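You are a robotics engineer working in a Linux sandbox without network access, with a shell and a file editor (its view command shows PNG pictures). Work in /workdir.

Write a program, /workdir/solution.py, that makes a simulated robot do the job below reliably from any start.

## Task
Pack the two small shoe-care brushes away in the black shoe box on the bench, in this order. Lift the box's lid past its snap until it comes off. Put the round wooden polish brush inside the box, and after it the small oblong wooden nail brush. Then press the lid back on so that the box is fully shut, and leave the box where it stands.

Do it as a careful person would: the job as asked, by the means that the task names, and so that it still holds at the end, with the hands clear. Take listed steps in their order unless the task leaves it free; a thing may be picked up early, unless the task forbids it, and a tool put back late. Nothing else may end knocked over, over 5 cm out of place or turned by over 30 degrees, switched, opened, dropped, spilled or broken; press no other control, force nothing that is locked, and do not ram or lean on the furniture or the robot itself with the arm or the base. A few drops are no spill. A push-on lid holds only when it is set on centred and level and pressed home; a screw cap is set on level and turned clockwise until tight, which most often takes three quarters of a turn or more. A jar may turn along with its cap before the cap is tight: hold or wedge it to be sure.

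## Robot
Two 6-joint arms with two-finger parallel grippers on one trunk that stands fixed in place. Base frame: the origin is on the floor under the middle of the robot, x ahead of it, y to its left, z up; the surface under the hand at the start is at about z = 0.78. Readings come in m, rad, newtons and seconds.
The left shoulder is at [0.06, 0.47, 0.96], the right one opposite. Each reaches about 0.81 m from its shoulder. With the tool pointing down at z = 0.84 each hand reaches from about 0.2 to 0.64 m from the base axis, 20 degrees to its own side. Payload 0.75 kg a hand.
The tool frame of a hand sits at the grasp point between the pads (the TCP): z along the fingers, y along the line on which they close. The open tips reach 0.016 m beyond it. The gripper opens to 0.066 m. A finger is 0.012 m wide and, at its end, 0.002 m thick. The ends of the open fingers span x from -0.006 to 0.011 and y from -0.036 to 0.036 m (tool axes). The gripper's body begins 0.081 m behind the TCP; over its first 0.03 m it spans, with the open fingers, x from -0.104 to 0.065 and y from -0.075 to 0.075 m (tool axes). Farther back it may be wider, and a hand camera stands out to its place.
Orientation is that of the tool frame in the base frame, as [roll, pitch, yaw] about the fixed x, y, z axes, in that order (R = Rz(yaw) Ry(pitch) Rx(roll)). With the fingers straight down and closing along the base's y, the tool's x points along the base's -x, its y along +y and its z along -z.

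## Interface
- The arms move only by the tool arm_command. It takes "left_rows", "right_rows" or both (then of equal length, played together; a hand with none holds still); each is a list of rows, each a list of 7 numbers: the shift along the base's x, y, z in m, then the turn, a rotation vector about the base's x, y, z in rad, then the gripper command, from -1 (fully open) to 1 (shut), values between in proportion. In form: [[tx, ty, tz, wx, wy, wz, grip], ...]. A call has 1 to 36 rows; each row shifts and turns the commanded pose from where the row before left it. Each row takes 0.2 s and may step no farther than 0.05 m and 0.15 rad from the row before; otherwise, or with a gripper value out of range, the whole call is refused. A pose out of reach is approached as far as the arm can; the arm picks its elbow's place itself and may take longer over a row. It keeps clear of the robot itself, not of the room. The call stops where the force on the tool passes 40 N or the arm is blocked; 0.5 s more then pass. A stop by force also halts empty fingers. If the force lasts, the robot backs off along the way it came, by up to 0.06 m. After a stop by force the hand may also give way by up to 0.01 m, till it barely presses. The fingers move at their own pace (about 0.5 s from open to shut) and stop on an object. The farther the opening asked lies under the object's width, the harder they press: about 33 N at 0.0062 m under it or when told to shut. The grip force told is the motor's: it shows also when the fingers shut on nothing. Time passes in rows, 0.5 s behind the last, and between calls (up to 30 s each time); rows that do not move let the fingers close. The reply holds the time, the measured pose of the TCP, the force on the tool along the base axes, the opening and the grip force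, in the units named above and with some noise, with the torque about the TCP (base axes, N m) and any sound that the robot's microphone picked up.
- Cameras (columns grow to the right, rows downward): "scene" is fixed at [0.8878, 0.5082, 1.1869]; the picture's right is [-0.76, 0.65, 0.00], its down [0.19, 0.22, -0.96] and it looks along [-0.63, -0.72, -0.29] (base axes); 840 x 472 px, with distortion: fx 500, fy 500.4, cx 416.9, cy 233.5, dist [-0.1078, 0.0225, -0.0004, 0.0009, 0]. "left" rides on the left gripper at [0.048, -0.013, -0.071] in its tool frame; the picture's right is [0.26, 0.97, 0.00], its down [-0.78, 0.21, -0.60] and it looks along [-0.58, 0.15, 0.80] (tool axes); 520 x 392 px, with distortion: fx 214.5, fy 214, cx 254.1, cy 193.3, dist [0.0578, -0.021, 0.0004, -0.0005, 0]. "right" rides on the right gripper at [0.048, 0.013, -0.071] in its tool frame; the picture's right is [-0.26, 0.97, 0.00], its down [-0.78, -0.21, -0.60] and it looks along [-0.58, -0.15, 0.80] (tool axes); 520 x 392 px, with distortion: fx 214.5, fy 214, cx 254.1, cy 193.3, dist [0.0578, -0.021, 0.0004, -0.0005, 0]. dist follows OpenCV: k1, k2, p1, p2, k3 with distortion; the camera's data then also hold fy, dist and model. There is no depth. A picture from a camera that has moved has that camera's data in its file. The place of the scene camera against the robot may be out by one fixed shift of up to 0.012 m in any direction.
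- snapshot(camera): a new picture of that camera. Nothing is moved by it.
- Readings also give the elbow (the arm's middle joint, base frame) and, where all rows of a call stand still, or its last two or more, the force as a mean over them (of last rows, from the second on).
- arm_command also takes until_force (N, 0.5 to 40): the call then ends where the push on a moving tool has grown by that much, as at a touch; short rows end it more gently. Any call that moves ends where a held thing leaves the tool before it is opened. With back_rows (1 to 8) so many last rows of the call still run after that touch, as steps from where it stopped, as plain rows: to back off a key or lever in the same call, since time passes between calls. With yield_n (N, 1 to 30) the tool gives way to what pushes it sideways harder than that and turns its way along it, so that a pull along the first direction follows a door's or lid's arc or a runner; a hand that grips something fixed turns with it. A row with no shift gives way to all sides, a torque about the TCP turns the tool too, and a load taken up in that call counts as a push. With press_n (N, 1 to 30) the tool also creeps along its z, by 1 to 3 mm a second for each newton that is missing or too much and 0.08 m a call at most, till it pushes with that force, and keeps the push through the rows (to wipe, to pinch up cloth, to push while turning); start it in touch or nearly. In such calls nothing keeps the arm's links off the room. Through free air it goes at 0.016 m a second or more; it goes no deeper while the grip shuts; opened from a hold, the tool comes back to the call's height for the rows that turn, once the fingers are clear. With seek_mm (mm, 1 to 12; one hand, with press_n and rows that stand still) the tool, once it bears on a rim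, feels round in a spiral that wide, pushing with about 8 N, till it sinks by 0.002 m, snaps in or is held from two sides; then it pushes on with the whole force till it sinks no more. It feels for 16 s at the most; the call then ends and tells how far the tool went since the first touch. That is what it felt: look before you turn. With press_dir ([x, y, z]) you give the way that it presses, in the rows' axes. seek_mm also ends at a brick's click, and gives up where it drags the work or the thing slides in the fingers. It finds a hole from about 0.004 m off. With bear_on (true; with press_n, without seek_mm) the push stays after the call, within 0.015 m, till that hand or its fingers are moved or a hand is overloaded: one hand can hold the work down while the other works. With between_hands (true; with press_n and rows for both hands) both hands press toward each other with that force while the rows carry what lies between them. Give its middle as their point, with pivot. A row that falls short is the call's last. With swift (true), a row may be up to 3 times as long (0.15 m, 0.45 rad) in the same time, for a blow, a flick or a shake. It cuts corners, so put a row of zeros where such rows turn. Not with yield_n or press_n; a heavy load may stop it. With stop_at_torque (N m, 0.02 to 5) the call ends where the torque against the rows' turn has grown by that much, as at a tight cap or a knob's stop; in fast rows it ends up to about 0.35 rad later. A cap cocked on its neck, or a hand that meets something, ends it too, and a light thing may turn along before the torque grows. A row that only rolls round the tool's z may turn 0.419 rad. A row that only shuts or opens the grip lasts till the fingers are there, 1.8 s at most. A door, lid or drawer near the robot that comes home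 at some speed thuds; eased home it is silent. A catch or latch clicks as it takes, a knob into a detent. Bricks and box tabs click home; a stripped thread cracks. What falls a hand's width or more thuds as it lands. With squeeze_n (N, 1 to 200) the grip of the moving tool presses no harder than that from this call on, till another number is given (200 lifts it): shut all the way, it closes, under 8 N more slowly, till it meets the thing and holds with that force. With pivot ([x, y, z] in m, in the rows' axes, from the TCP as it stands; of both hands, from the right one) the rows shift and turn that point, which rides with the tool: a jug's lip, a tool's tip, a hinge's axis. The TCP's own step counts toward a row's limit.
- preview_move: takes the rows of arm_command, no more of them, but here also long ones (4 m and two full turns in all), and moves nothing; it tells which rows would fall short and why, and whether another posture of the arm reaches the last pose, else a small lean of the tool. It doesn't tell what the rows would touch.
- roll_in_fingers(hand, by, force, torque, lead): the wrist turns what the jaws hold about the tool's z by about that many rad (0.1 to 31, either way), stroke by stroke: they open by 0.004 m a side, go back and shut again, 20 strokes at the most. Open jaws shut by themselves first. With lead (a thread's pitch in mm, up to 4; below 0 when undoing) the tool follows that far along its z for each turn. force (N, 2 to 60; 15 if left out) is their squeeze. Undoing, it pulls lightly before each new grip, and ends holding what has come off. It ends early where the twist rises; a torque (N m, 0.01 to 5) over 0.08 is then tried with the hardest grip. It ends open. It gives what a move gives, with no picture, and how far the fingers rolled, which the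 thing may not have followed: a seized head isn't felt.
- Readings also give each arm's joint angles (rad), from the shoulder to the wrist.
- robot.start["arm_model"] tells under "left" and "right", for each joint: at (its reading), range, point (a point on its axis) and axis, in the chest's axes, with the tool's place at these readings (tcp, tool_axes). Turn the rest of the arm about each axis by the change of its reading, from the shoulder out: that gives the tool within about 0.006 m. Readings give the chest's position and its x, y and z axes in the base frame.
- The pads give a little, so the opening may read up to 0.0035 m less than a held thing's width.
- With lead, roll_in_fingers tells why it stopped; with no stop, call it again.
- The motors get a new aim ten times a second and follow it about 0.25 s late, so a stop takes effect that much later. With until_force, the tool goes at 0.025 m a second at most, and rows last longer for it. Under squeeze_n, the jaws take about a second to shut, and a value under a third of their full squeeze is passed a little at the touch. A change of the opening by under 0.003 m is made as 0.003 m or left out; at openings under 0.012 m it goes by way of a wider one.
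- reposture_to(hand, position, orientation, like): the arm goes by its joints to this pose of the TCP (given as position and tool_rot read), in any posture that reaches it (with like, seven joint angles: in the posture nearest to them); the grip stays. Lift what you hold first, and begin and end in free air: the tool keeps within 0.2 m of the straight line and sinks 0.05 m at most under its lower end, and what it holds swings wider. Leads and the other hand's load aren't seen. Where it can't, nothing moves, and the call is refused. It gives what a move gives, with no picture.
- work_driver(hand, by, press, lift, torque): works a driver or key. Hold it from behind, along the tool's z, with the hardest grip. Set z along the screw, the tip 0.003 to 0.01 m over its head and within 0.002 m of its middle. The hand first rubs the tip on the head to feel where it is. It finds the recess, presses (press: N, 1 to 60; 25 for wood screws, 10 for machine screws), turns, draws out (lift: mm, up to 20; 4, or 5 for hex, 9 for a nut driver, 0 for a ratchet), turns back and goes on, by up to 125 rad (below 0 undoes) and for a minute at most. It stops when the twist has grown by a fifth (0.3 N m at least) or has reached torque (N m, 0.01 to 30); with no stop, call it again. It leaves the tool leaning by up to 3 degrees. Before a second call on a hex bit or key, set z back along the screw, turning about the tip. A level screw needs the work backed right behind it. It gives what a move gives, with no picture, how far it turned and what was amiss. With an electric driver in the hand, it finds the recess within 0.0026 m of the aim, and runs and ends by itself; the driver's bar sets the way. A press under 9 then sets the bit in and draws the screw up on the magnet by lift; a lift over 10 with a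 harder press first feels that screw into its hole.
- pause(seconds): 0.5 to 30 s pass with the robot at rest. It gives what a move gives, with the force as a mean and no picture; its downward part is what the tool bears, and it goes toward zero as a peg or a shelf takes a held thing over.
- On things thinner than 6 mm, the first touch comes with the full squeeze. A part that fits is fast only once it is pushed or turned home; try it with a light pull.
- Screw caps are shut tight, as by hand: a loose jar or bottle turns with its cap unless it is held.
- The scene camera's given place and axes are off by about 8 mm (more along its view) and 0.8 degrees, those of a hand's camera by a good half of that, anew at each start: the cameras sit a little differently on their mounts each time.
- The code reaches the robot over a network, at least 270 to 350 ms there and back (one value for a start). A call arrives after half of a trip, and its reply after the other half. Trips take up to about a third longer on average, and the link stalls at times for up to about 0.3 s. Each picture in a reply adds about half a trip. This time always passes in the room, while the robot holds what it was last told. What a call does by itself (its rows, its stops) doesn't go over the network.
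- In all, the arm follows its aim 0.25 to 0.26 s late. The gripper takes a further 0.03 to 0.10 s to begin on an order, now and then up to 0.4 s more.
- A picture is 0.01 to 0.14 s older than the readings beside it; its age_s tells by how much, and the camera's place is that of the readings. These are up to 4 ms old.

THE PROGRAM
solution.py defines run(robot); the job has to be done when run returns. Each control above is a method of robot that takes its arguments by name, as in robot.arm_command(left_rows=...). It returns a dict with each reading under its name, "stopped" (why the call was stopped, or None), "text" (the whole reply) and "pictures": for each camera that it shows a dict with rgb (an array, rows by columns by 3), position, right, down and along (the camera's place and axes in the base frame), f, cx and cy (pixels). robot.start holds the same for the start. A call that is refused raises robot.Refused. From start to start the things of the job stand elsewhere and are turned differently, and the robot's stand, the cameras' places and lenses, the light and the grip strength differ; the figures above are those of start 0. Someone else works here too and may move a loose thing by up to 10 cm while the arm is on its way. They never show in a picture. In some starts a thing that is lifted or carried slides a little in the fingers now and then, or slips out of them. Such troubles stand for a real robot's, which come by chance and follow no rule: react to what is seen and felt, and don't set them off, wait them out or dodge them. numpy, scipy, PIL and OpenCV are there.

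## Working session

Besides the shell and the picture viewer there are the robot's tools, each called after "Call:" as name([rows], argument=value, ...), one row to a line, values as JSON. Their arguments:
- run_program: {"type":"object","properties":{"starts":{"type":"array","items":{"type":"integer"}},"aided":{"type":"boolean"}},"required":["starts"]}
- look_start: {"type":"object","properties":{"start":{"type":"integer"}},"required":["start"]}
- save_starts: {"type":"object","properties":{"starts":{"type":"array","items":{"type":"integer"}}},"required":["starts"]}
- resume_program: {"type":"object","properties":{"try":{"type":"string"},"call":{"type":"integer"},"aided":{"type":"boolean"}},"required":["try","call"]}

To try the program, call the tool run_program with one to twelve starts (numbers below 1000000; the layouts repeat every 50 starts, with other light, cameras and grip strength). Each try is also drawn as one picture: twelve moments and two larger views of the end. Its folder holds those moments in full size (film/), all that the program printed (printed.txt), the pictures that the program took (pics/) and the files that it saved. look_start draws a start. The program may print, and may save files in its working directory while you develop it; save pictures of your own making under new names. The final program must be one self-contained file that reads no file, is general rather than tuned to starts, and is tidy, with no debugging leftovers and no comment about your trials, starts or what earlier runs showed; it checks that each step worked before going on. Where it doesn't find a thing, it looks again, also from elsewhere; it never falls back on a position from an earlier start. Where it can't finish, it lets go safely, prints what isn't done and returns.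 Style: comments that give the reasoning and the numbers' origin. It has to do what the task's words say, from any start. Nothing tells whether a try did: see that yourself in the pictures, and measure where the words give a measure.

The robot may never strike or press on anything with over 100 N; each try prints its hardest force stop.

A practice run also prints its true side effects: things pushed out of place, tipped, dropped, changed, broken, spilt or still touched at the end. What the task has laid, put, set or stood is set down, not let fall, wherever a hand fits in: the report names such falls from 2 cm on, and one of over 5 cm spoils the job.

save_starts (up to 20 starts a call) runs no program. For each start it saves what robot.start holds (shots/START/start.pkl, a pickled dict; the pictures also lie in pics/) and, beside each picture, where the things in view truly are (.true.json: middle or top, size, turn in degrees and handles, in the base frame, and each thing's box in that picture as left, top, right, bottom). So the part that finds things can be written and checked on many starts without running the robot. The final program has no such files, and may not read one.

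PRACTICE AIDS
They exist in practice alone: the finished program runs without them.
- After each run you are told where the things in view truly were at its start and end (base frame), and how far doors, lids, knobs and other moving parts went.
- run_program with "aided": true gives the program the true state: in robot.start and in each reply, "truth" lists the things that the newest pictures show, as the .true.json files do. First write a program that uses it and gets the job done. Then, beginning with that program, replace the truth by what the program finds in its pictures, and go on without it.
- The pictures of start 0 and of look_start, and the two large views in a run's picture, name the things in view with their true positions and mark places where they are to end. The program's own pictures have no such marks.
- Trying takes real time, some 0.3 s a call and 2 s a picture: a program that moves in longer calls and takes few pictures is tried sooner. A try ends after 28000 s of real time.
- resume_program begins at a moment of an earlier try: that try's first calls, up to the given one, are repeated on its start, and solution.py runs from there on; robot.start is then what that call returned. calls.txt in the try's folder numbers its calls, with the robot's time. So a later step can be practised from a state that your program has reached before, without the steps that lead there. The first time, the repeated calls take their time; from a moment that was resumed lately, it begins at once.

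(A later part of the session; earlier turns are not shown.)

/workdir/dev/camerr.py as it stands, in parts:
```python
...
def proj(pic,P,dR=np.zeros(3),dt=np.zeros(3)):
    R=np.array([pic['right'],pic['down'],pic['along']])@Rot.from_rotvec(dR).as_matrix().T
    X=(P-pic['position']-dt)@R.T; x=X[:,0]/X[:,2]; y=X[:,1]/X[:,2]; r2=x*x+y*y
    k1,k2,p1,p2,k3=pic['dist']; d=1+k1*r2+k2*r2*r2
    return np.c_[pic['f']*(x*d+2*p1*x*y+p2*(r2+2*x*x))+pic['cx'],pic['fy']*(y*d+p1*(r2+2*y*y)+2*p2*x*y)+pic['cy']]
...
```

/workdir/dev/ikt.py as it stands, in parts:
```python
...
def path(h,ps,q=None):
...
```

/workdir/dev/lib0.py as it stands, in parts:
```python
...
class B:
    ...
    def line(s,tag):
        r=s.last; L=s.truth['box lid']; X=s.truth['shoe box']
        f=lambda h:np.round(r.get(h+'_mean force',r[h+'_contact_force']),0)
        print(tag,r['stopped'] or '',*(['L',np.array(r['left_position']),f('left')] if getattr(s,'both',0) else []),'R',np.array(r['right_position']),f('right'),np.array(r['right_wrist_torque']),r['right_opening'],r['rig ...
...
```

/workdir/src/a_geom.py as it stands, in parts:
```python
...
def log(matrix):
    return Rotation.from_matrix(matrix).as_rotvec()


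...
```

```bash
cd /workdir && ls runs/013_start2 runs/013_start2/pics && python3 - <<'E'
import pickle,cv2,numpy as np
s=pickle.load(open('runs/013_start2/shots.pkl','rb'))
ims=[]
for pic,p,R in s:
    print(np.round(p,3),np.round(pic['position'],3))
    ims.append((255*(pic['rgb'][...,::-1]/255.)**0.7).astype(np.uint8))
cv2.imwrite('dev/o.png',np.vstack([np.hstack(ims[:2]),np.hstack(ims[2:])]))
E
```

```text
runs/013_start2:
calls.txt
film
film.png
pics
printed.txt
shots.pkl
solution.py

runs/013_start2/pics:
000_left.json
000_left.png
000_right.json
000_right.png
000_scene.json
000_scene.png
005_scene.json
005_scene.png
009_scene.json
009_scene.png
015_scene.json
015_scene.png
023_scene.json
023_scene.png
[0.419 0.44  1.05 ] [0.348 0.757 1.198]
[0.421 0.44  1.05 ] [0.348 0.757 1.198]
[0.42  0.439 1.05 ] [0.348 0.757 1.198]
[0.417 0.464 1.117] [0.348 0.757 1.198]
```

View /workdir/dev/o.png

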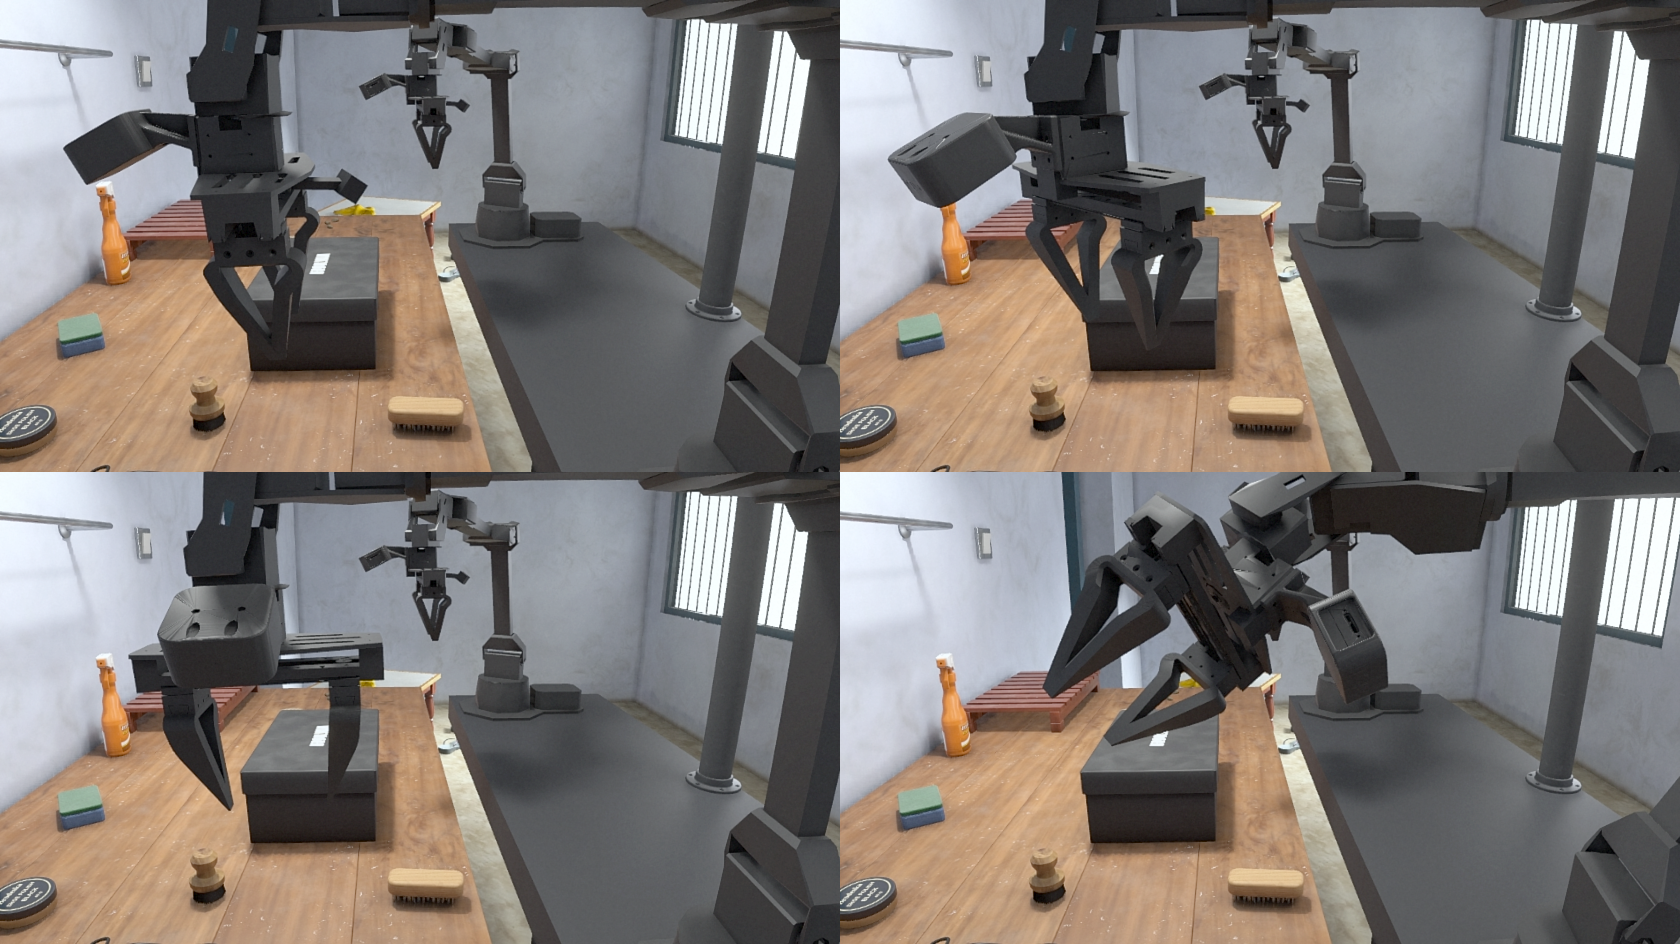

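```bash
cd /workdir && cat > dev/g1.py <<'E'
import pickle,cv2,numpy as np,sys
sys.path.insert(0,'dev')
from camerr import proj
s=pickle.load(open('runs/013_start2/shots.pkl','rb'))
out=[]
for k,(pic,p,R) in enumerate(s[:3:2]):
    im=(255*(pic['rgb'][...,::-1]/255.)**0.5).astype(np.uint8)
    S=2.2; im=cv2.resize(im,None,fx=S,fy=S,interpolation=cv2.INTER_CUBIC)
    ax=0 if k==0 else 1
    for a in np.arange(-0.12,0.101,0.02):
        P=np.zeros((30,3)); P[:,ax]=a; P[:,2]=np.linspace(-0.22,0.02,30)
        uv=(proj(pic,P@R.T+p)+.5)*S; cv2.polylines(im,[uv.astype(np.int32)],False,(0,255,0) if abs(a)>1e-6 else (0,0,255),1)
        cv2.putText(im,'%d'%round(a*1000),tuple(uv[-1].astype(int)+[-12,14]),0,0.4,(255,0,0),1)
    for z in np.arange(-0.22,0.021,0.02):
        P=np.zeros((30,3)); P[:,ax]=np.linspace(-.12,.1,30); P[:,2]=z
        uv=(proj(pic,P@R.T+p)+.5)*S; cv2.polylines(im,[uv.astype(np.int32)],False,(0,255,0) if abs(z)>1e-6 else (0,0,255),1)
        cv2.putText(im,'%d'%round(z*1000),tuple(uv[-1].astype(int)),0,0.4,(255,0,0),1)
    out.append(im[:900,:950])
cv2.imwrite('dev/o.png',np.hstack(out))
E
python3 dev/g1.py
```

```text
(no output)
```

View /workdir/dev/o.png

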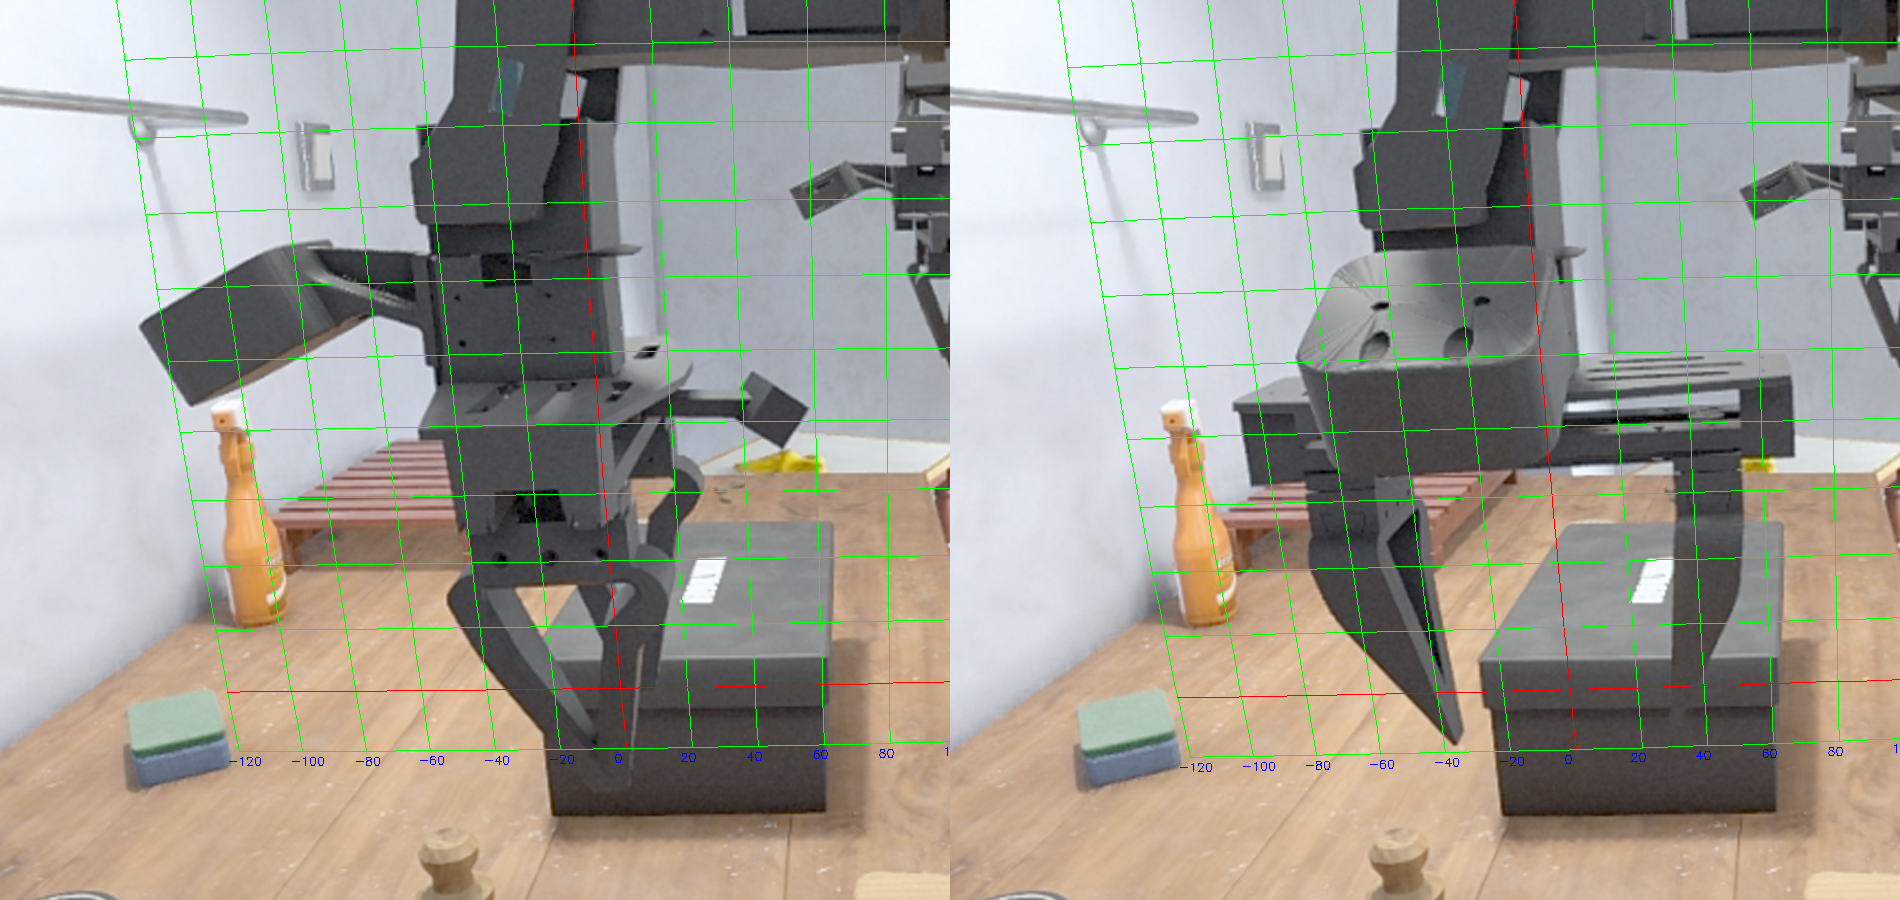

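```bash
cd /workdir
python3 - <<'E'
import pickle,cv2,numpy as np,json
for i in range(20):
    T={t['name']:t for c in ['scene','left','right'] for t in json.load(open(f'shots/{i}/pics/000_{c}.true.json'))['things']}
    if i==0: print(list(T))
    b=[t for n,t in T.items() if 'box' in n and 'lid' not in n][0]
    s=''
    for n,t in T.items():
        if 'brush' in n: s+=' | %s %.3f %.3f yaw %4d dy %.3f'%(n[:6],*t['centre'][:2],t['yaw'],t['centre'][1]-b['centre'][1]-0.1555)
    print(i,np.round(b['centre'][:2],3),s)
truth,shots=pickle.load(open('runs/012_start0/shots.pkl','rb'))
print([(s['tag'],s['side']) for s in shots])
ims=[]
for st in (0,7):
    truth,shots=pickle.load(open(f'runs/012_start{st}/shots.pkl','rb'))
    for s in shots:
        if s['side']=='left' and s['tag']!='x':
            im=s['pic']['rgb'][...,::-1].copy(); cv2.putText(im,s['tag'],(4,16),0,0.5,(0,255,255),1); ims.append(im)
print(len(ims))
cv2.imwrite('dev/o.png',np.vstack([np.hstack(ims[i:i+3]) for i in range(0,12,3)]))
E
```

```text
['shoe box', 'round polish brush', 'nail brush', 'box lid']
0 [ 0.51 -0.1 ]  | round  0.572 0.146 yaw  137 dy 0.090 | nail b 0.475 0.135 yaw  118 dy 0.080
1 [ 0.46 -0.05]  | round  0.542 0.164 yaw   27 dy 0.059 | nail b 0.268 0.145 yaw   22 dy 0.040
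2 [ 0.46 -0.1 ]  | round  0.579 0.183 yaw  -55 dy 0.128 | nail b 0.299 0.200 yaw  173 dy 0.145
3 [ 0.46 -0.1 ]  | round  0.607 0.101 yaw  -43 dy 0.046 | nail b 0.378 0.241 yaw -130 dy 0.185
4 [ 0.46 -0.05]  | round  0.646 0.196 yaw  -56 dy 0.090 | nail b 0.437 0.291 yaw  -82 dy 0.185
5 [ 0.51 -0.1 ]  | round  0.586 0.233 yaw   57 dy 0.178 | nail b 0.340 0.210 yaw  -31 dy 0.154
6 [ 0.51 -0.1 ]  | round  0.575 0.170 yaw  170 dy 0.115 | nail b 0.367 0.073 yaw   69 dy 0.017
7 [ 0.46 -0.05]  | round  0.565 0.310 yaw  -26 dy 0.204 | nail b 0.400 0.277 yaw  147 dy 0.172
8 [ 0.46 -0.1 ]  | round  0.575 0.146 yaw  146 dy 0.090 | nail b 0.344 0.159 yaw -160 dy 0.104
9 [ 0.46 -0.05]  | round  0.517 0.193 yaw -172 dy 0.087 | nail b 0.358 0.251 yaw  -81 dy 0.145
10 [ 0.46 -0.1 ]  | round  0.568 0.212 yaw  108 dy 0.157 | nail b 0.496 0.119 yaw    1 dy 0.064
11 [ 0.46 -0.1 ]  | round  0.589 0.212 yaw -110 dy 0.157 | nail b 0.435 0.273 yaw   89 dy 0.217
12 [ 0.46 -0.05]  | round  0.626 0.158 yaw -107 dy 0.053 | nail b 0.305 0.202 yaw -180 dy 0.097
13 [ 0.46 -0.15]  | round  0.505 0.221 yaw  -42 dy 0.215 | nail b 0.528 0.106 yaw -107 dy 0.101
14 [ 0.51 -0.15]  | round  0.605 0.058 yaw   24 dy 0.052 | nail b 0.572 0.170 yaw -169 dy 0.165
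15 [ 0.46 -0.1 ]  | round  0.619 0.138 yaw  152 dy 0.083 | nail b 0.379 0.211 yaw  -96 dy 0.155
16 [ 0.46 -0.1 ]  | round  0.484 0.155 yaw -153 dy 0.100 | nail b 0.369 0.194 yaw  -52 dy 0.139
17 [ 0.51 -0.1 ]  | round  0.637 0.165 yaw   93 dy 0.110 | nail b 0.501 0.193 yaw   92 dy 0.138
18 [ 0.46 -0.05]  | round  0.536 0.150 yaw  -44 dy 0.045 | nail b 0.305 0.255 yaw -107 dy 0.149
19 [ 0.46 -0.15]  | round  0.565 0.051 yaw    3 dy 0.045 | nail b 0.353 0.089 yaw  -53 dy 0.083
[('survey', 'left'), ('survey', 'right'), ('survey2', 'left'), ('survey2', 'right'), ('round', 'left'), ('round', 'right'), ('round2', 'left'), ('round2', 'right'), ('x', 'left'), ('x', 'right'), ('nail', 'left'), ('nail', 'right'), ('nail2', 'left'), ('nail2', 'right')]
12
```

View /workdir/dev/o.png

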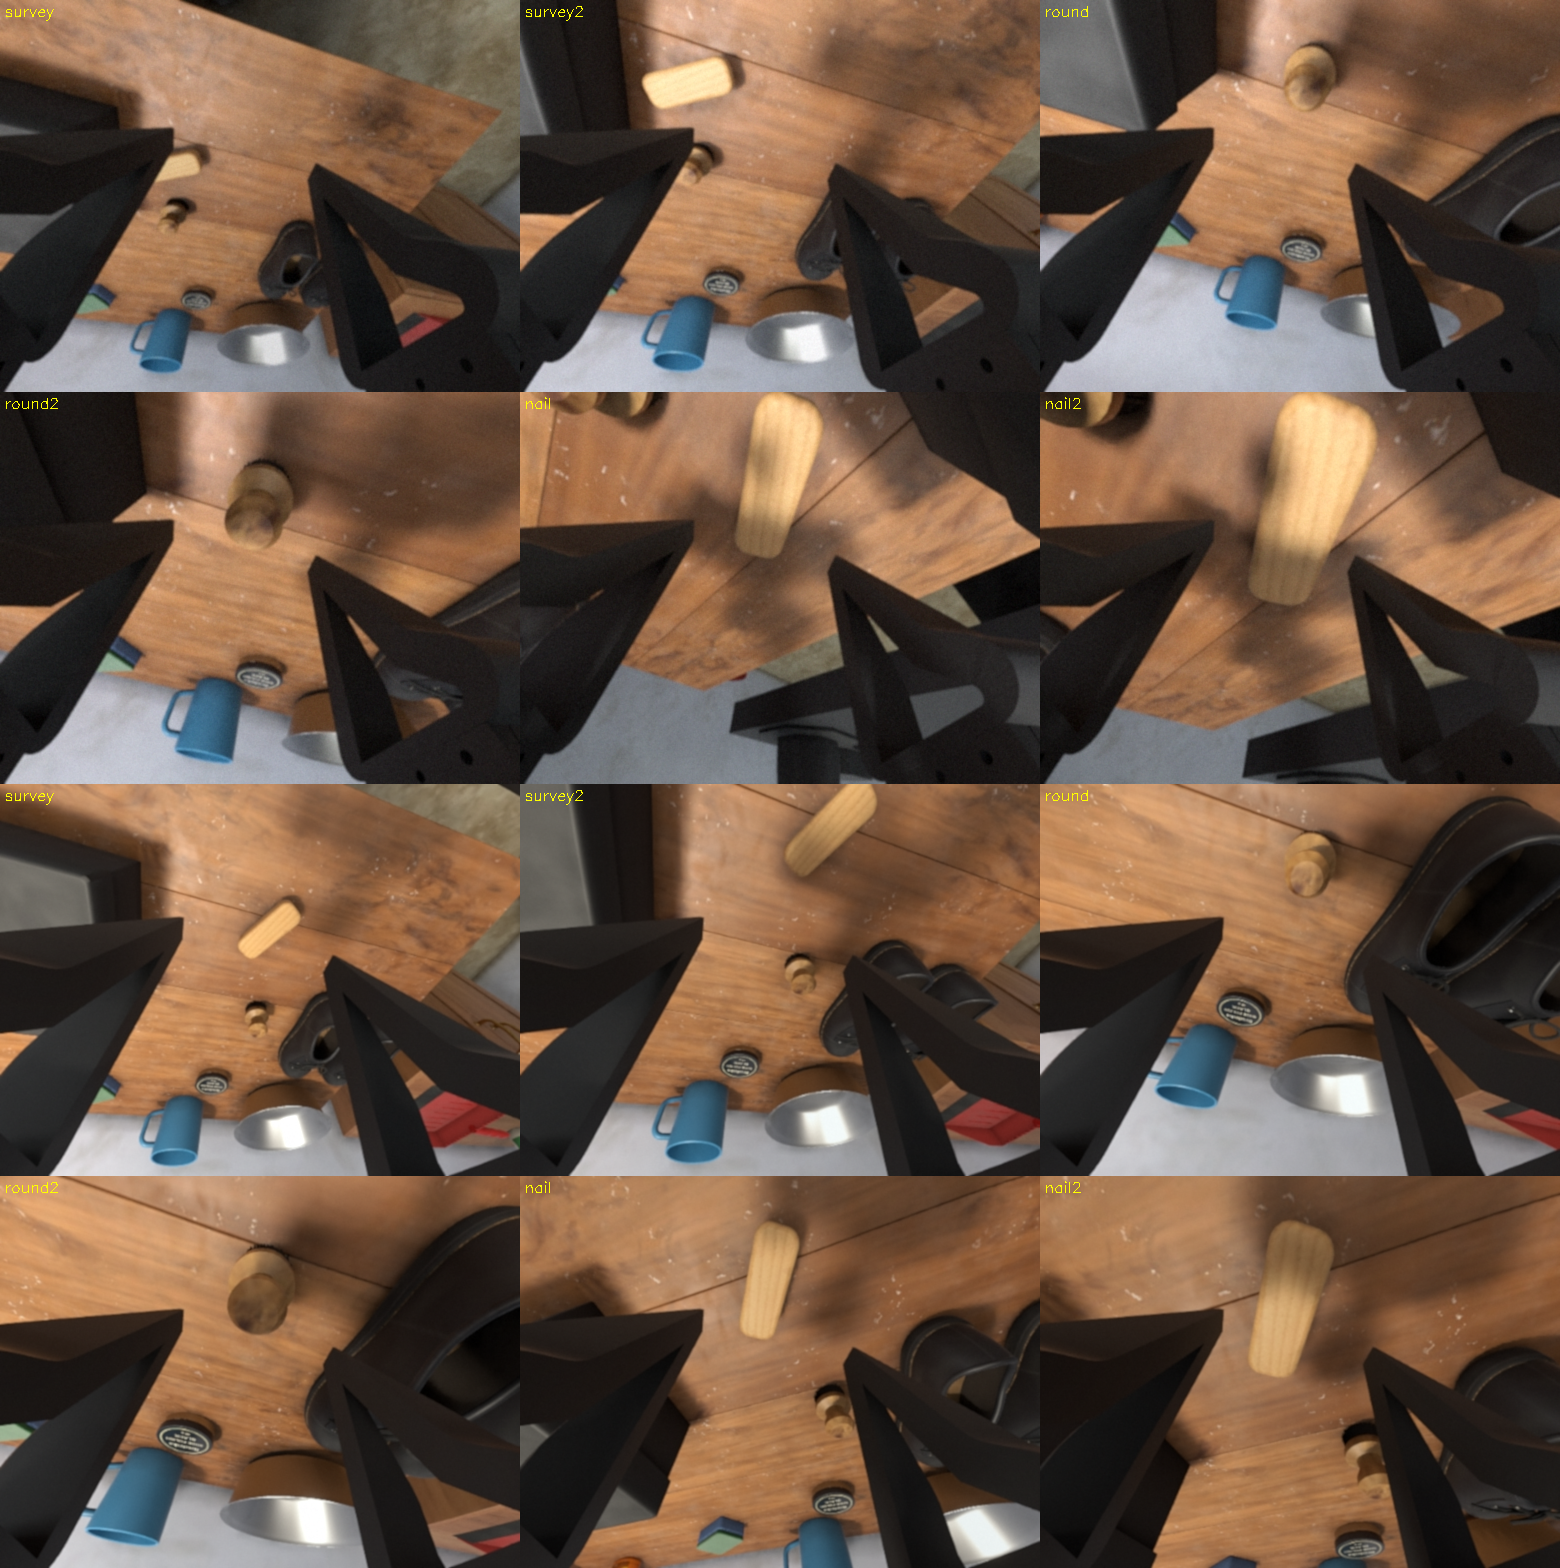

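```bash
cd /workdir && cat > dev/v1.py <<'E'
import pickle,cv2,numpy as np
ims=[]
for st in (0,7,2,10):
    truth,shots=pickle.load(open(f'runs/012_start{st}/shots.pkl','rb'))
    for s in shots:
        if s['side']=='left' and s['tag'] in('survey2','round','round2'):
            im=cv2.GaussianBlur(s['pic']['rgb'].astype(np.float32),(0,0),1.2)
            R,G,B=np.log(im+4).transpose(2,0,1)
            h=(G-B)/np.maximum(R-B,0.15)
            ok=(R-B>0.25)&(im[...,0]>30)
            med=np.median(h[ok]); 
            v=np.clip((h-med)/0.3*128+100,0,255).astype(np.uint8)
            c=cv2.applyColorMap(v,cv2.COLORMAP_JET); c[~ok]=0
            cv2.putText(c,'%s %.2f f%.0f'%(s['tag'],med,s['pic']['f']),(4,16),0,0.5,(255,255,255),1); ims.append(c[:280])
cv2.imwrite('dev/o.png',np.vstack([np.hstack(ims[i:i+3]) for i in range(0,12,3)]))
E
python3 dev/v1.py
```

```text
(no output)
```

View /workdir/dev/o.png

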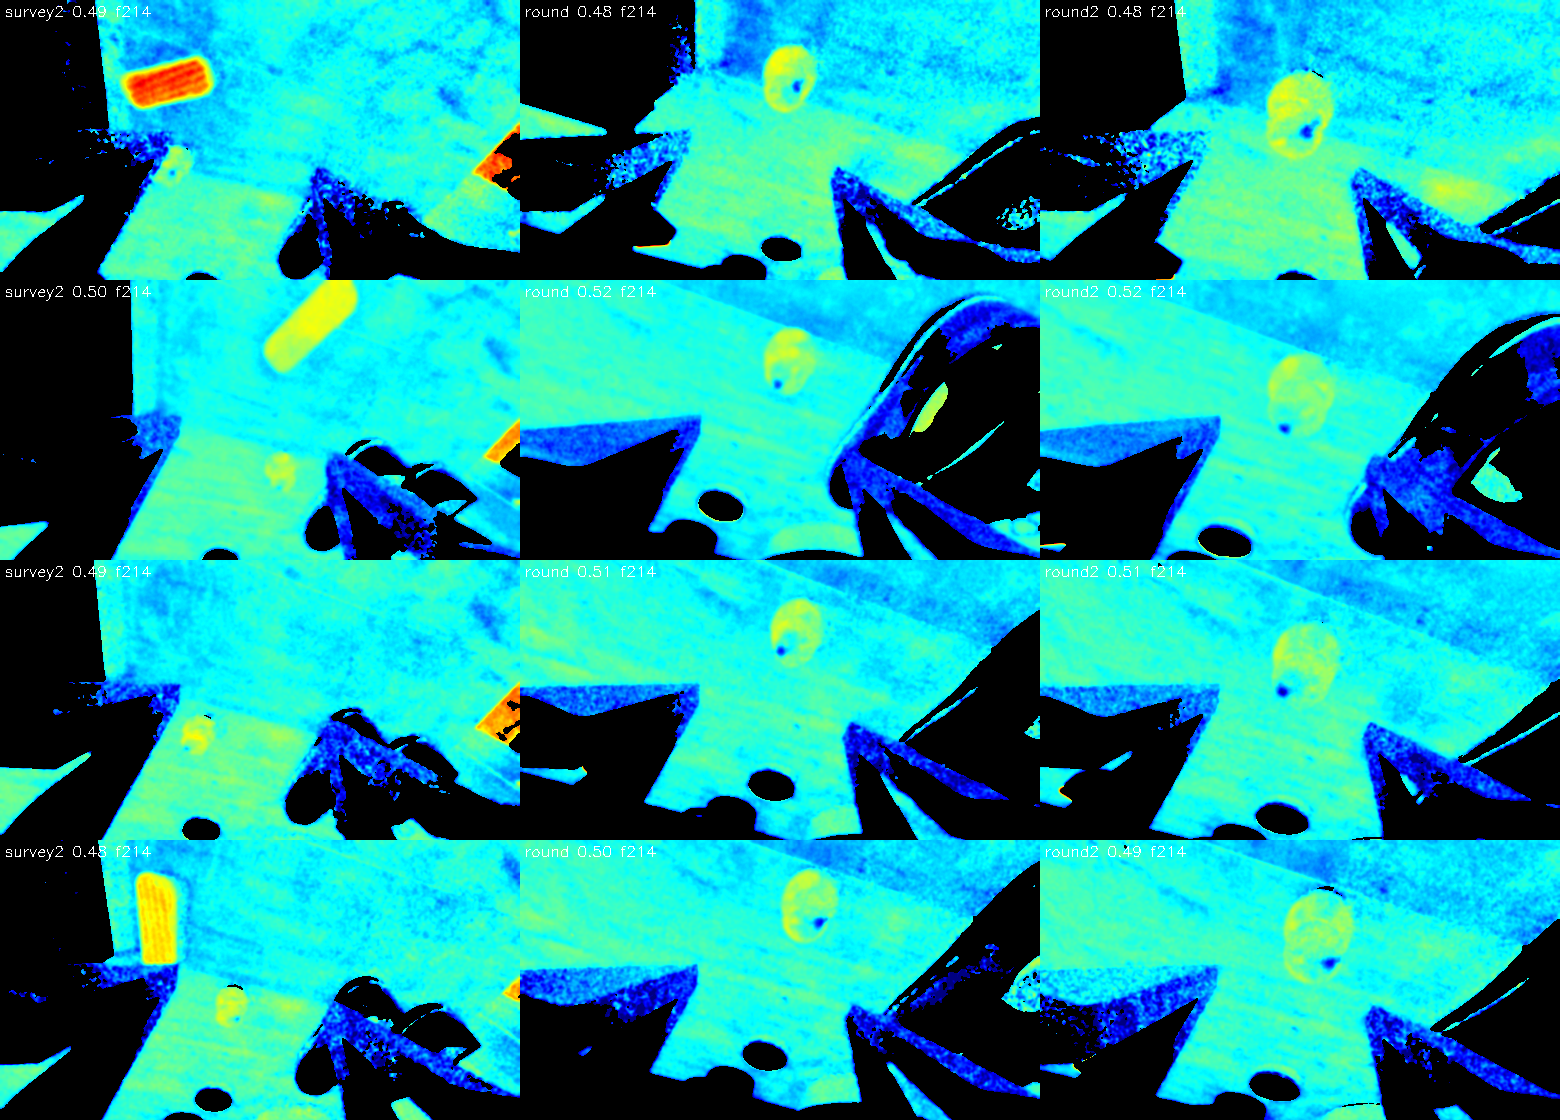

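```bash
cd /workdir && cat > dev/v2.py <<'E'
import pickle,cv2,numpy as np
def hue(rgb):
    im=cv2.GaussianBlur(rgb.astype(np.float32),(0,0),1.0)
    R,G,B=im.transpose(2,0,1)
    ok=(R-B>0.3*R)&(R>45)&(G>B)&(R>G)
    h=(G-B)/np.maximum(R-B,1); s=(R-B)/np.maximum(R,1); v=R/255
    F=np.stack([np.ones_like(v),v,v*v,v**3,s,s*v],-1)
    A=F[ok][::7]; b=h[ok][::7]; w=np.ones(len(b))
    for _ in range(6):
        c=np.linalg.lstsq(A*w[:,None],b*w,rcond=None)[0]; r=b-A@c; sg=1.48*np.median(np.abs(r)); w=1/(1+(r/(2*sg))**2)
    return np.where(ok,h-F@c,np.nan),sg,c
if __name__=='__main__':
  ims=[]
  for st in (0,7,13,10):
    truth,shots=pickle.load(open(f'runs/012_start{st}/shots.pkl','rb'))
    for s in shots:
        if s['side']=='left' and s['tag'] in('survey','survey2','round2'):
            r,sg,c=hue(s['pic']['rgb']); ok=np.isfinite(r)
            v=np.clip(np.nan_to_num(r)/0.15*128+100,0,255).astype(np.uint8)
            im=cv2.applyColorMap(v,cv2.COLORMAP_JET); im[~ok]=0
            cv2.putText(im,'%s %.3f'%(s['tag'],sg),(4,16),0,0.5,(255,255,255),1); ims.append(im[:280])
            print(np.round(c,2))
  cv2.imwrite('dev/o.png',np.vstack([np.hstack(ims[i:i+3]) for i in range(0,12,3)]))
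E
python3 dev/v2.py
```

```text
[ 0.66 -1.17  1.3  -0.57 -0.25  0.81]
[ 0.54 -0.55  0.28  0.01 -0.17  0.63]
[ 0.46 -0.84  1.06 -0.47  0.03  0.53]
[ 0.4   0.19 -0.87  0.77 -0.01  0.17]
[ 0.52 -0.56  0.45  0.01 -0.07  0.34]
[ 0.26 -0.26  0.82 -0.36  0.4  -0.34]
[ 0.63 -1.27  1.58 -0.69 -0.09  0.57]
[ 0.77 -1.78  2.16 -0.99 -0.3   0.97]
[ 0.33 -0.52  0.73 -0.28  0.26  0.27]
[ 0.43 -0.48  0.5  -0.1   0.08  0.16]
[ 0.35  0.1  -0.92  0.89 -0.01  0.42]
[ 0.32 -0.39  0.83 -0.4   0.25 -0.07]
```

View /workdir/dev/o.png

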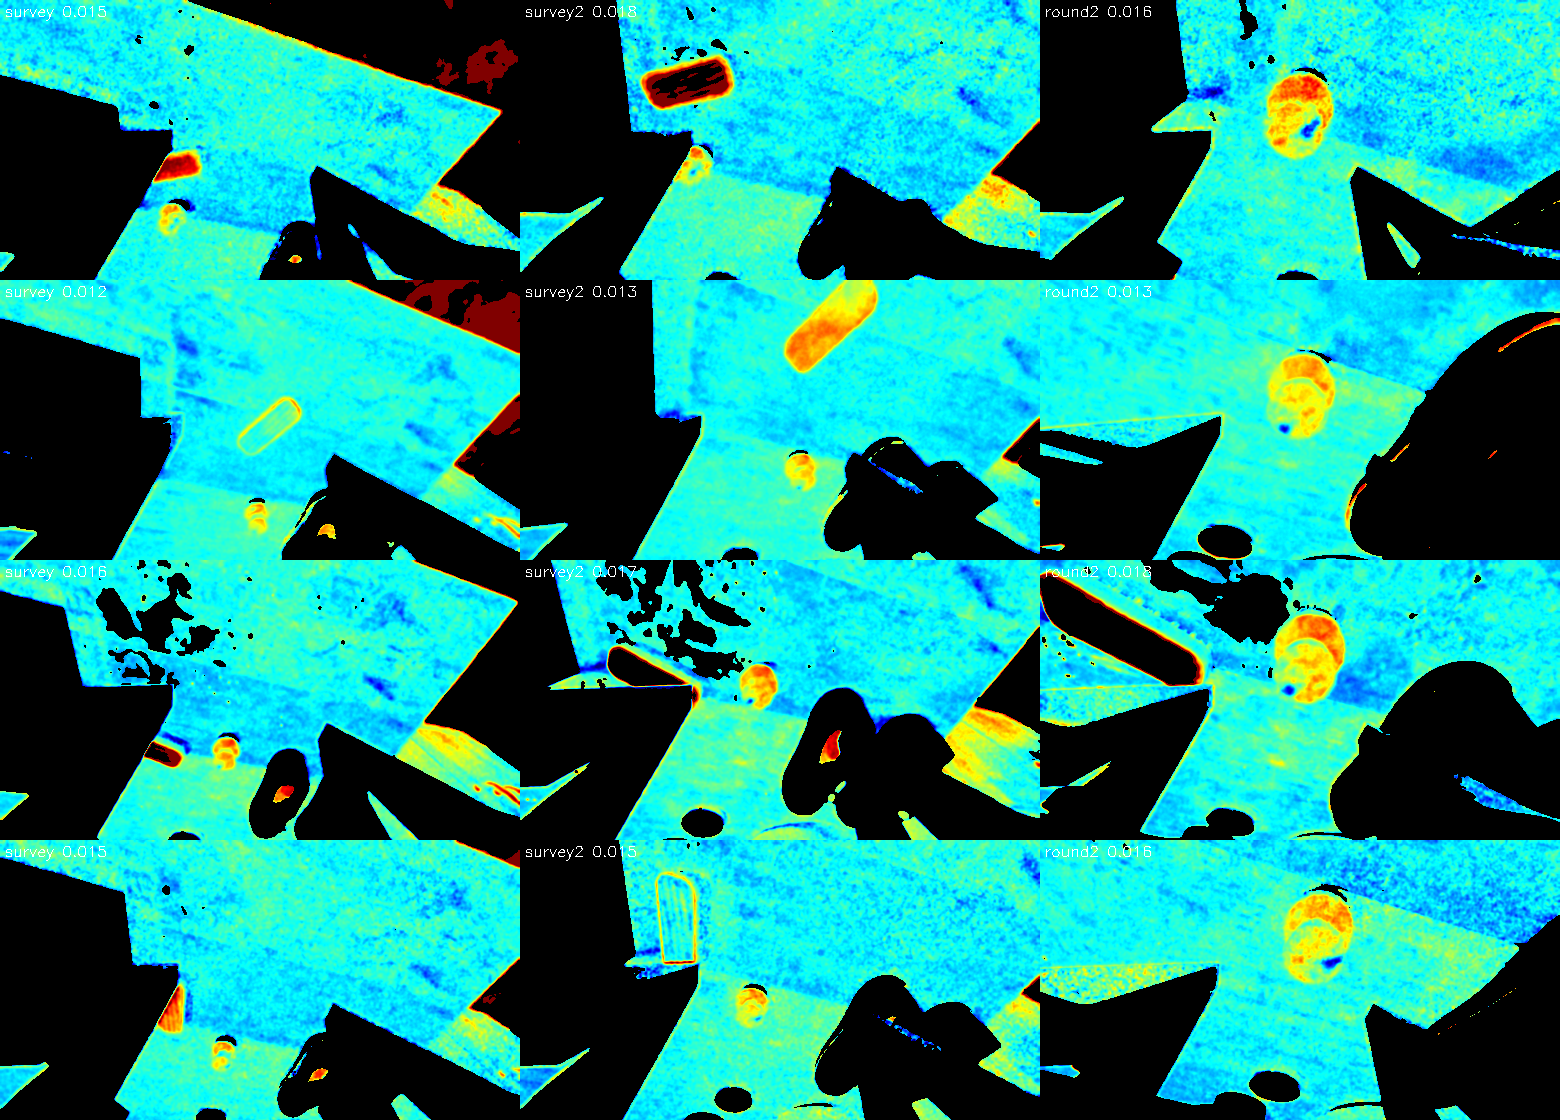

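```bash
cd /workdir && cat > dev/g2.py <<'E'
import pickle,cv2,numpy as np,sys,json
sys.path.insert(0,'dev')
from camerr import proj
out=[]
for i in range(20):
    s=pickle.load(open(f'shots/{i}/start.pkl','rb')); pic=s['pictures']['scene']
    for t in json.load(open(f'shots/{i}/pics/000_scene.true.json'))['things']:
        if 'brush' in t['name']:
            d=np.linalg.norm(np.array(t['centre'])-pic['position']); el=np.degrees(np.arcsin((pic['position'][2]-0.8)/d))
            out.append((t['name'],d,el,i,t))
ims=[]
for name in ('round polish brush','nail brush'):
    c=sorted([o for o in out if o[0]==name],key=lambda o:o[1]+o[2]*0.01)[:5]
    for n,d,el,i,t in c:
        pic=pickle.load(open(f'shots/{i}/start.pkl','rb'))['pictures']['scene']
        b=t['box']; u,v=(b[0]+b[2])/2,(b[1]+b[3])/2
        ax=np.array(pic['along']); depth=(np.array(t['centre'])-pic['position'])@ax
        px=pic['f']/depth*0.001; S=3.2/px
        M=np.array([[S,0,180-S*u],[0,S,160-S*v]])
        im=cv2.warpAffine(pic['rgb'][...,::-1],M,(360,320),flags=cv2.INTER_CUBIC); im=(255*(im/255.)**0.7).astype(np.uint8)
        for k in range(0,360,32): cv2.line(im,(k,310),(k,320),(0,255,0)); cv2.line(im,(0,k),(10,k),(0,255,0))
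        cv2.putText(im,'%d el%.0f'%(i,el),(14,16),0,0.5,(0,255,255),1); ims.append(im)
    print(t)
cv2.imwrite('dev/o.png',np.vstack([np.hstack(ims[:5]),np.hstack(ims[5:])]))
E
python3 dev/g2.py
```

```text
{'name': 'round polish brush', 'centre': [0.505, 0.221, 0.811], 'size': [0.044, 0.044, 0.062], 'yaw': -42.0, 'tilt': 0, 'foot_top_z': [0.78, 0.842], 'box': [408, 378, 445, 437]}
{'name': 'nail brush', 'centre': [0.475, 0.135, 0.797], 'size': [0.095, 0.036, 0.034], 'yaw': 118.0, 'tilt': 0, 'foot_top_z': [0.78, 0.814], 'box': [438, 376, 516, 422]}
```

View /workdir/dev/o.png

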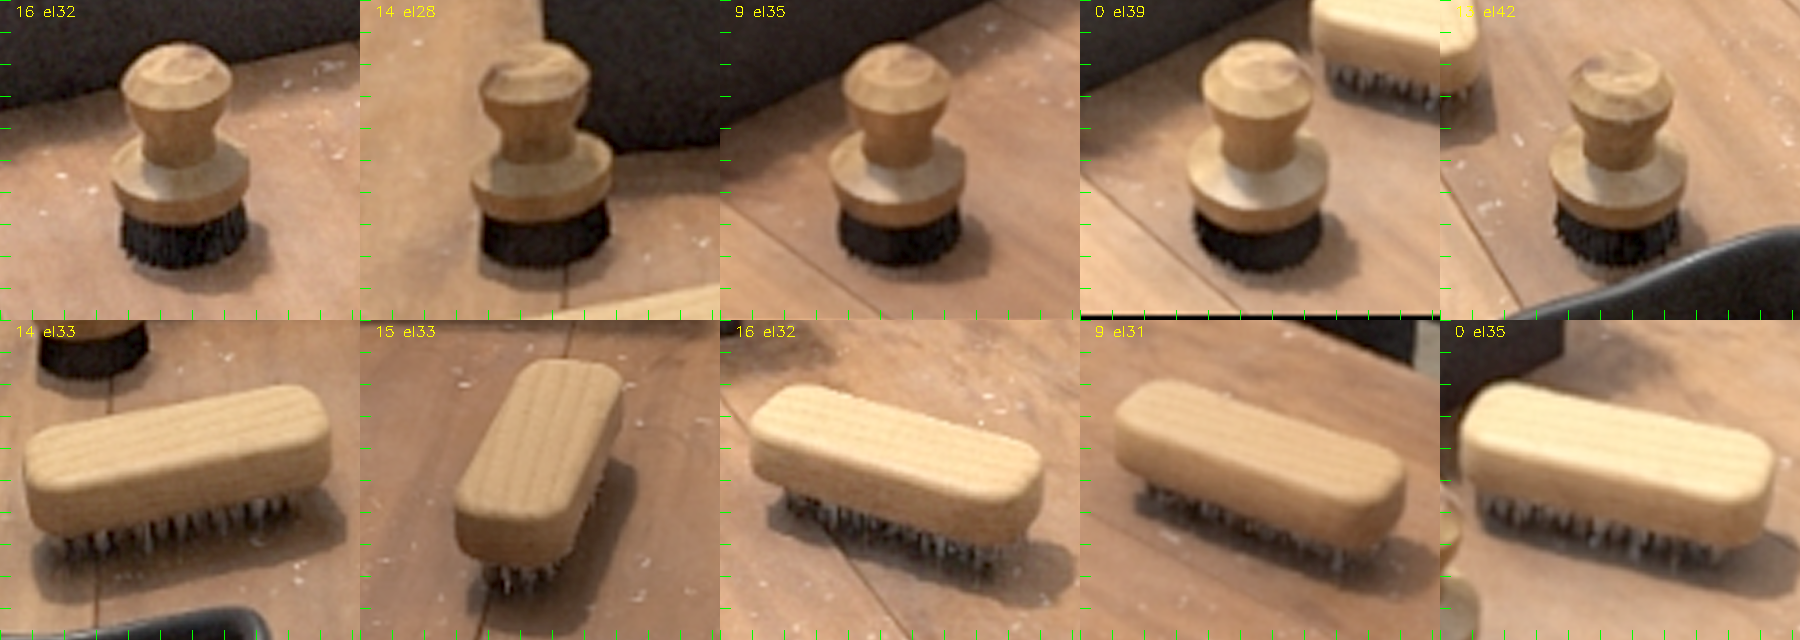

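```bash
cd /workdir
cat dev/lib0.py; cat runs/006_start12/solution.py | sed -n '/^def run/,$p'; cat dev/e4.py | head -60; python3 -c "
import pickle,numpy as np
s=pickle.load(open('shots/0/start.pkl','rb'))
print(np.round(s['arm_model']['left']['range'],2).tolist()); print(np.round(s['arm_model']['left']['point'],3).tolist())"
```

```text
import numpy as np, pickle
from scipy.spatial.transform import Rotation as Rot
np.set_printoptions(precision=4,suppress=True,linewidth=200)
def frame(z,y):
    z=np.array(z,float); z/=np.linalg.norm(z); y=np.array(y,float); y=y-z*(y@z); y/=np.linalg.norm(y)
    return np.c_[np.cross(y,z),y,z]
def rv(R): return Rot.from_matrix(R).as_rotvec()
class B:
    def __init__(s,robot):
        s.r=robot; s.last=robot.start; s.grip={'left':-1.,'right':-1.}; s.truth={}; s.note(robot.start)
    def note(s,r):
        s.last=r
        for t in (r.get('truth') or []):
            s.truth[t['name']]=t
    def pose(s,h):
        return np.array(s.last[h+'_position']),Rot.from_euler('xyz',s.last[h+'_tool_rot']).as_matrix()
    def show(s,tag,hs=('left','right')):
        r=s.last
        print(f"[{tag}] t={r['time']} stopped={r['stopped']} pics={list(r.get('pictures',{}))}")
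        for h in hs:
            print('   ',h,r[h+'_position'],r[h+'_tool_rot'],'F',r[h+'_contact_force'],'T',r[h+'_wrist_torque'],'op',r[h+'_opening'],r[h+'_gripper_force'])
    def things(s,names=('box lid','shoe box')):
        for n in names:
            t=s.truth[n]; print('      ',n,t['centre'],t['yaw'],t['tilt'],t['foot_top_z'])
    def rows(s,**kw):
        r=s.r.arm_command(**kw); s.note(r); return r
    def step(s,d,n=None,v=0.03,w=0.12,hold=0,**kw):
        # d: {hand:(shift,rotvec)}
        if n is None:
            n=max(1,int(np.ceil(max(max(np.linalg.norm(a)/v,np.linalg.norm(b)/w) for a,b in d.values()))))
        k=0
        while k<n:
            m=min(36-hold,n-k); k+=m
            r=s.rows(**{h+'_rows':[[*map(float,np.array(a)/n),*map(float,np.array(b)/n),s.grip[h]]]*m+[[0.]*6+[s.grip[h]]]*hold for h,(a,b) in d.items()},**kw)
            if r['stopped']: break
        return r
    def go(s,tg,**kw):
        d={}
        for h,(p,R) in tg.items():
            p0,R0=s.pose(h); d[h]=(np.array(p)-p0, rv(R@R0.T) if R is not None else np.zeros(3))
        return s.step(d,**kw)
    def err(s,tg):
        for h,(p,R) in tg.items():
            p0,R0=s.pose(h); print('    err',h,np.round((p0-p)*1000,1),np.round(np.degrees(rv(R0@R.T)),1),s.last[h+'_joint angles'])
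    def line(s,tag):
        r=s.last; L=s.truth['box lid']; X=s.truth['shoe box']
        f=lambda h:np.round(r.get(h+'_mean force',r[h+'_contact_force']),0)
        print(tag,r['stopped'] or '',*(['L',np.array(r['left_position']),f('left')] if getattr(s,'both',0) else []),'R',np.array(r['right_position']),f('right'),np.array(r['right_wrist_torque']),r['right_opening'],r['right_gripper_force'],'lid',L['centre'],L['yaw'],L['tilt'],L['foot_top_z'],'box',X['centre'],X['yaw'],X['tilt'],X['foot_top_z'])
    def snap(s,*cams):
        for c in cams:
            r=s.r.snapshot(camera=c)
            for t in (r.get('truth') or []): s.truth[t['name']]=t
def Rax(a,d): return Rot.from_euler(a,d,degrees=True).as_matrix()
def gcmd(w): return float(1-2*w/0.066)
Z=np.zeros(3)
def ex(r):
    x=[l for l in r['text'].split('\n') if not l.startswith(('left','right','chest','time'))]
    if x: print('   >>',x,[k for k in r if not k.startswith(('left','right','chest'))])
def run(robot):
    b=B(robot); b.grip={'left':1.,'right':gcmd(0.03)}
    print([k for k in robot.start if 'left' not in k and 'right' not in k])
    for w in (0.034,0.038,0.042,0.046,0.05):
        b.grip['right']=gcmd(w)
        r=b.step({'right':(Z,Z)},n=2,hold=2); b.line('open')
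        print([l for l in r['text'].split('\n') if not l.startswith(('left','right','chest','time'))])
    b.snap('right','left','scene')
def run(robot):
    b=B(robot); b.grip={'left':1.,'right':gcmd(0.03)}
    b.step({'left':([0,0,-0.006],Z),'right':([0,0,0.012],Z)},n=2,hold=2); b.line('up')
    for i in range(9):
        p,R=b.pose('right'); piv=0.016*R[:,2]-0.016*R[:,1]
        b.step({'right':(Z,[0,np.radians(6),0])},n=2,hold=2,pivot=list(piv)); b.line('roll')
        if i%2==0: b.snap('right')
    b.snap('scene')
[[-3.05, 3.05], [-1.82, 1.22], [0.0, 0.0], [0.03, 3.11], [-3.05, 3.05], [-1.83, 2.2], [-3.05, 3.05]]
[[0.06, 0.47, -0.048], [0.06, 0.47, 0.0], [0.06, 0.47, 0.0], [0.12, 0.366, 0.281], [0.22, 0.195, 0.308], [0.27, 0.109, 0.321], [0.269, 0.11, 0.217]]
```

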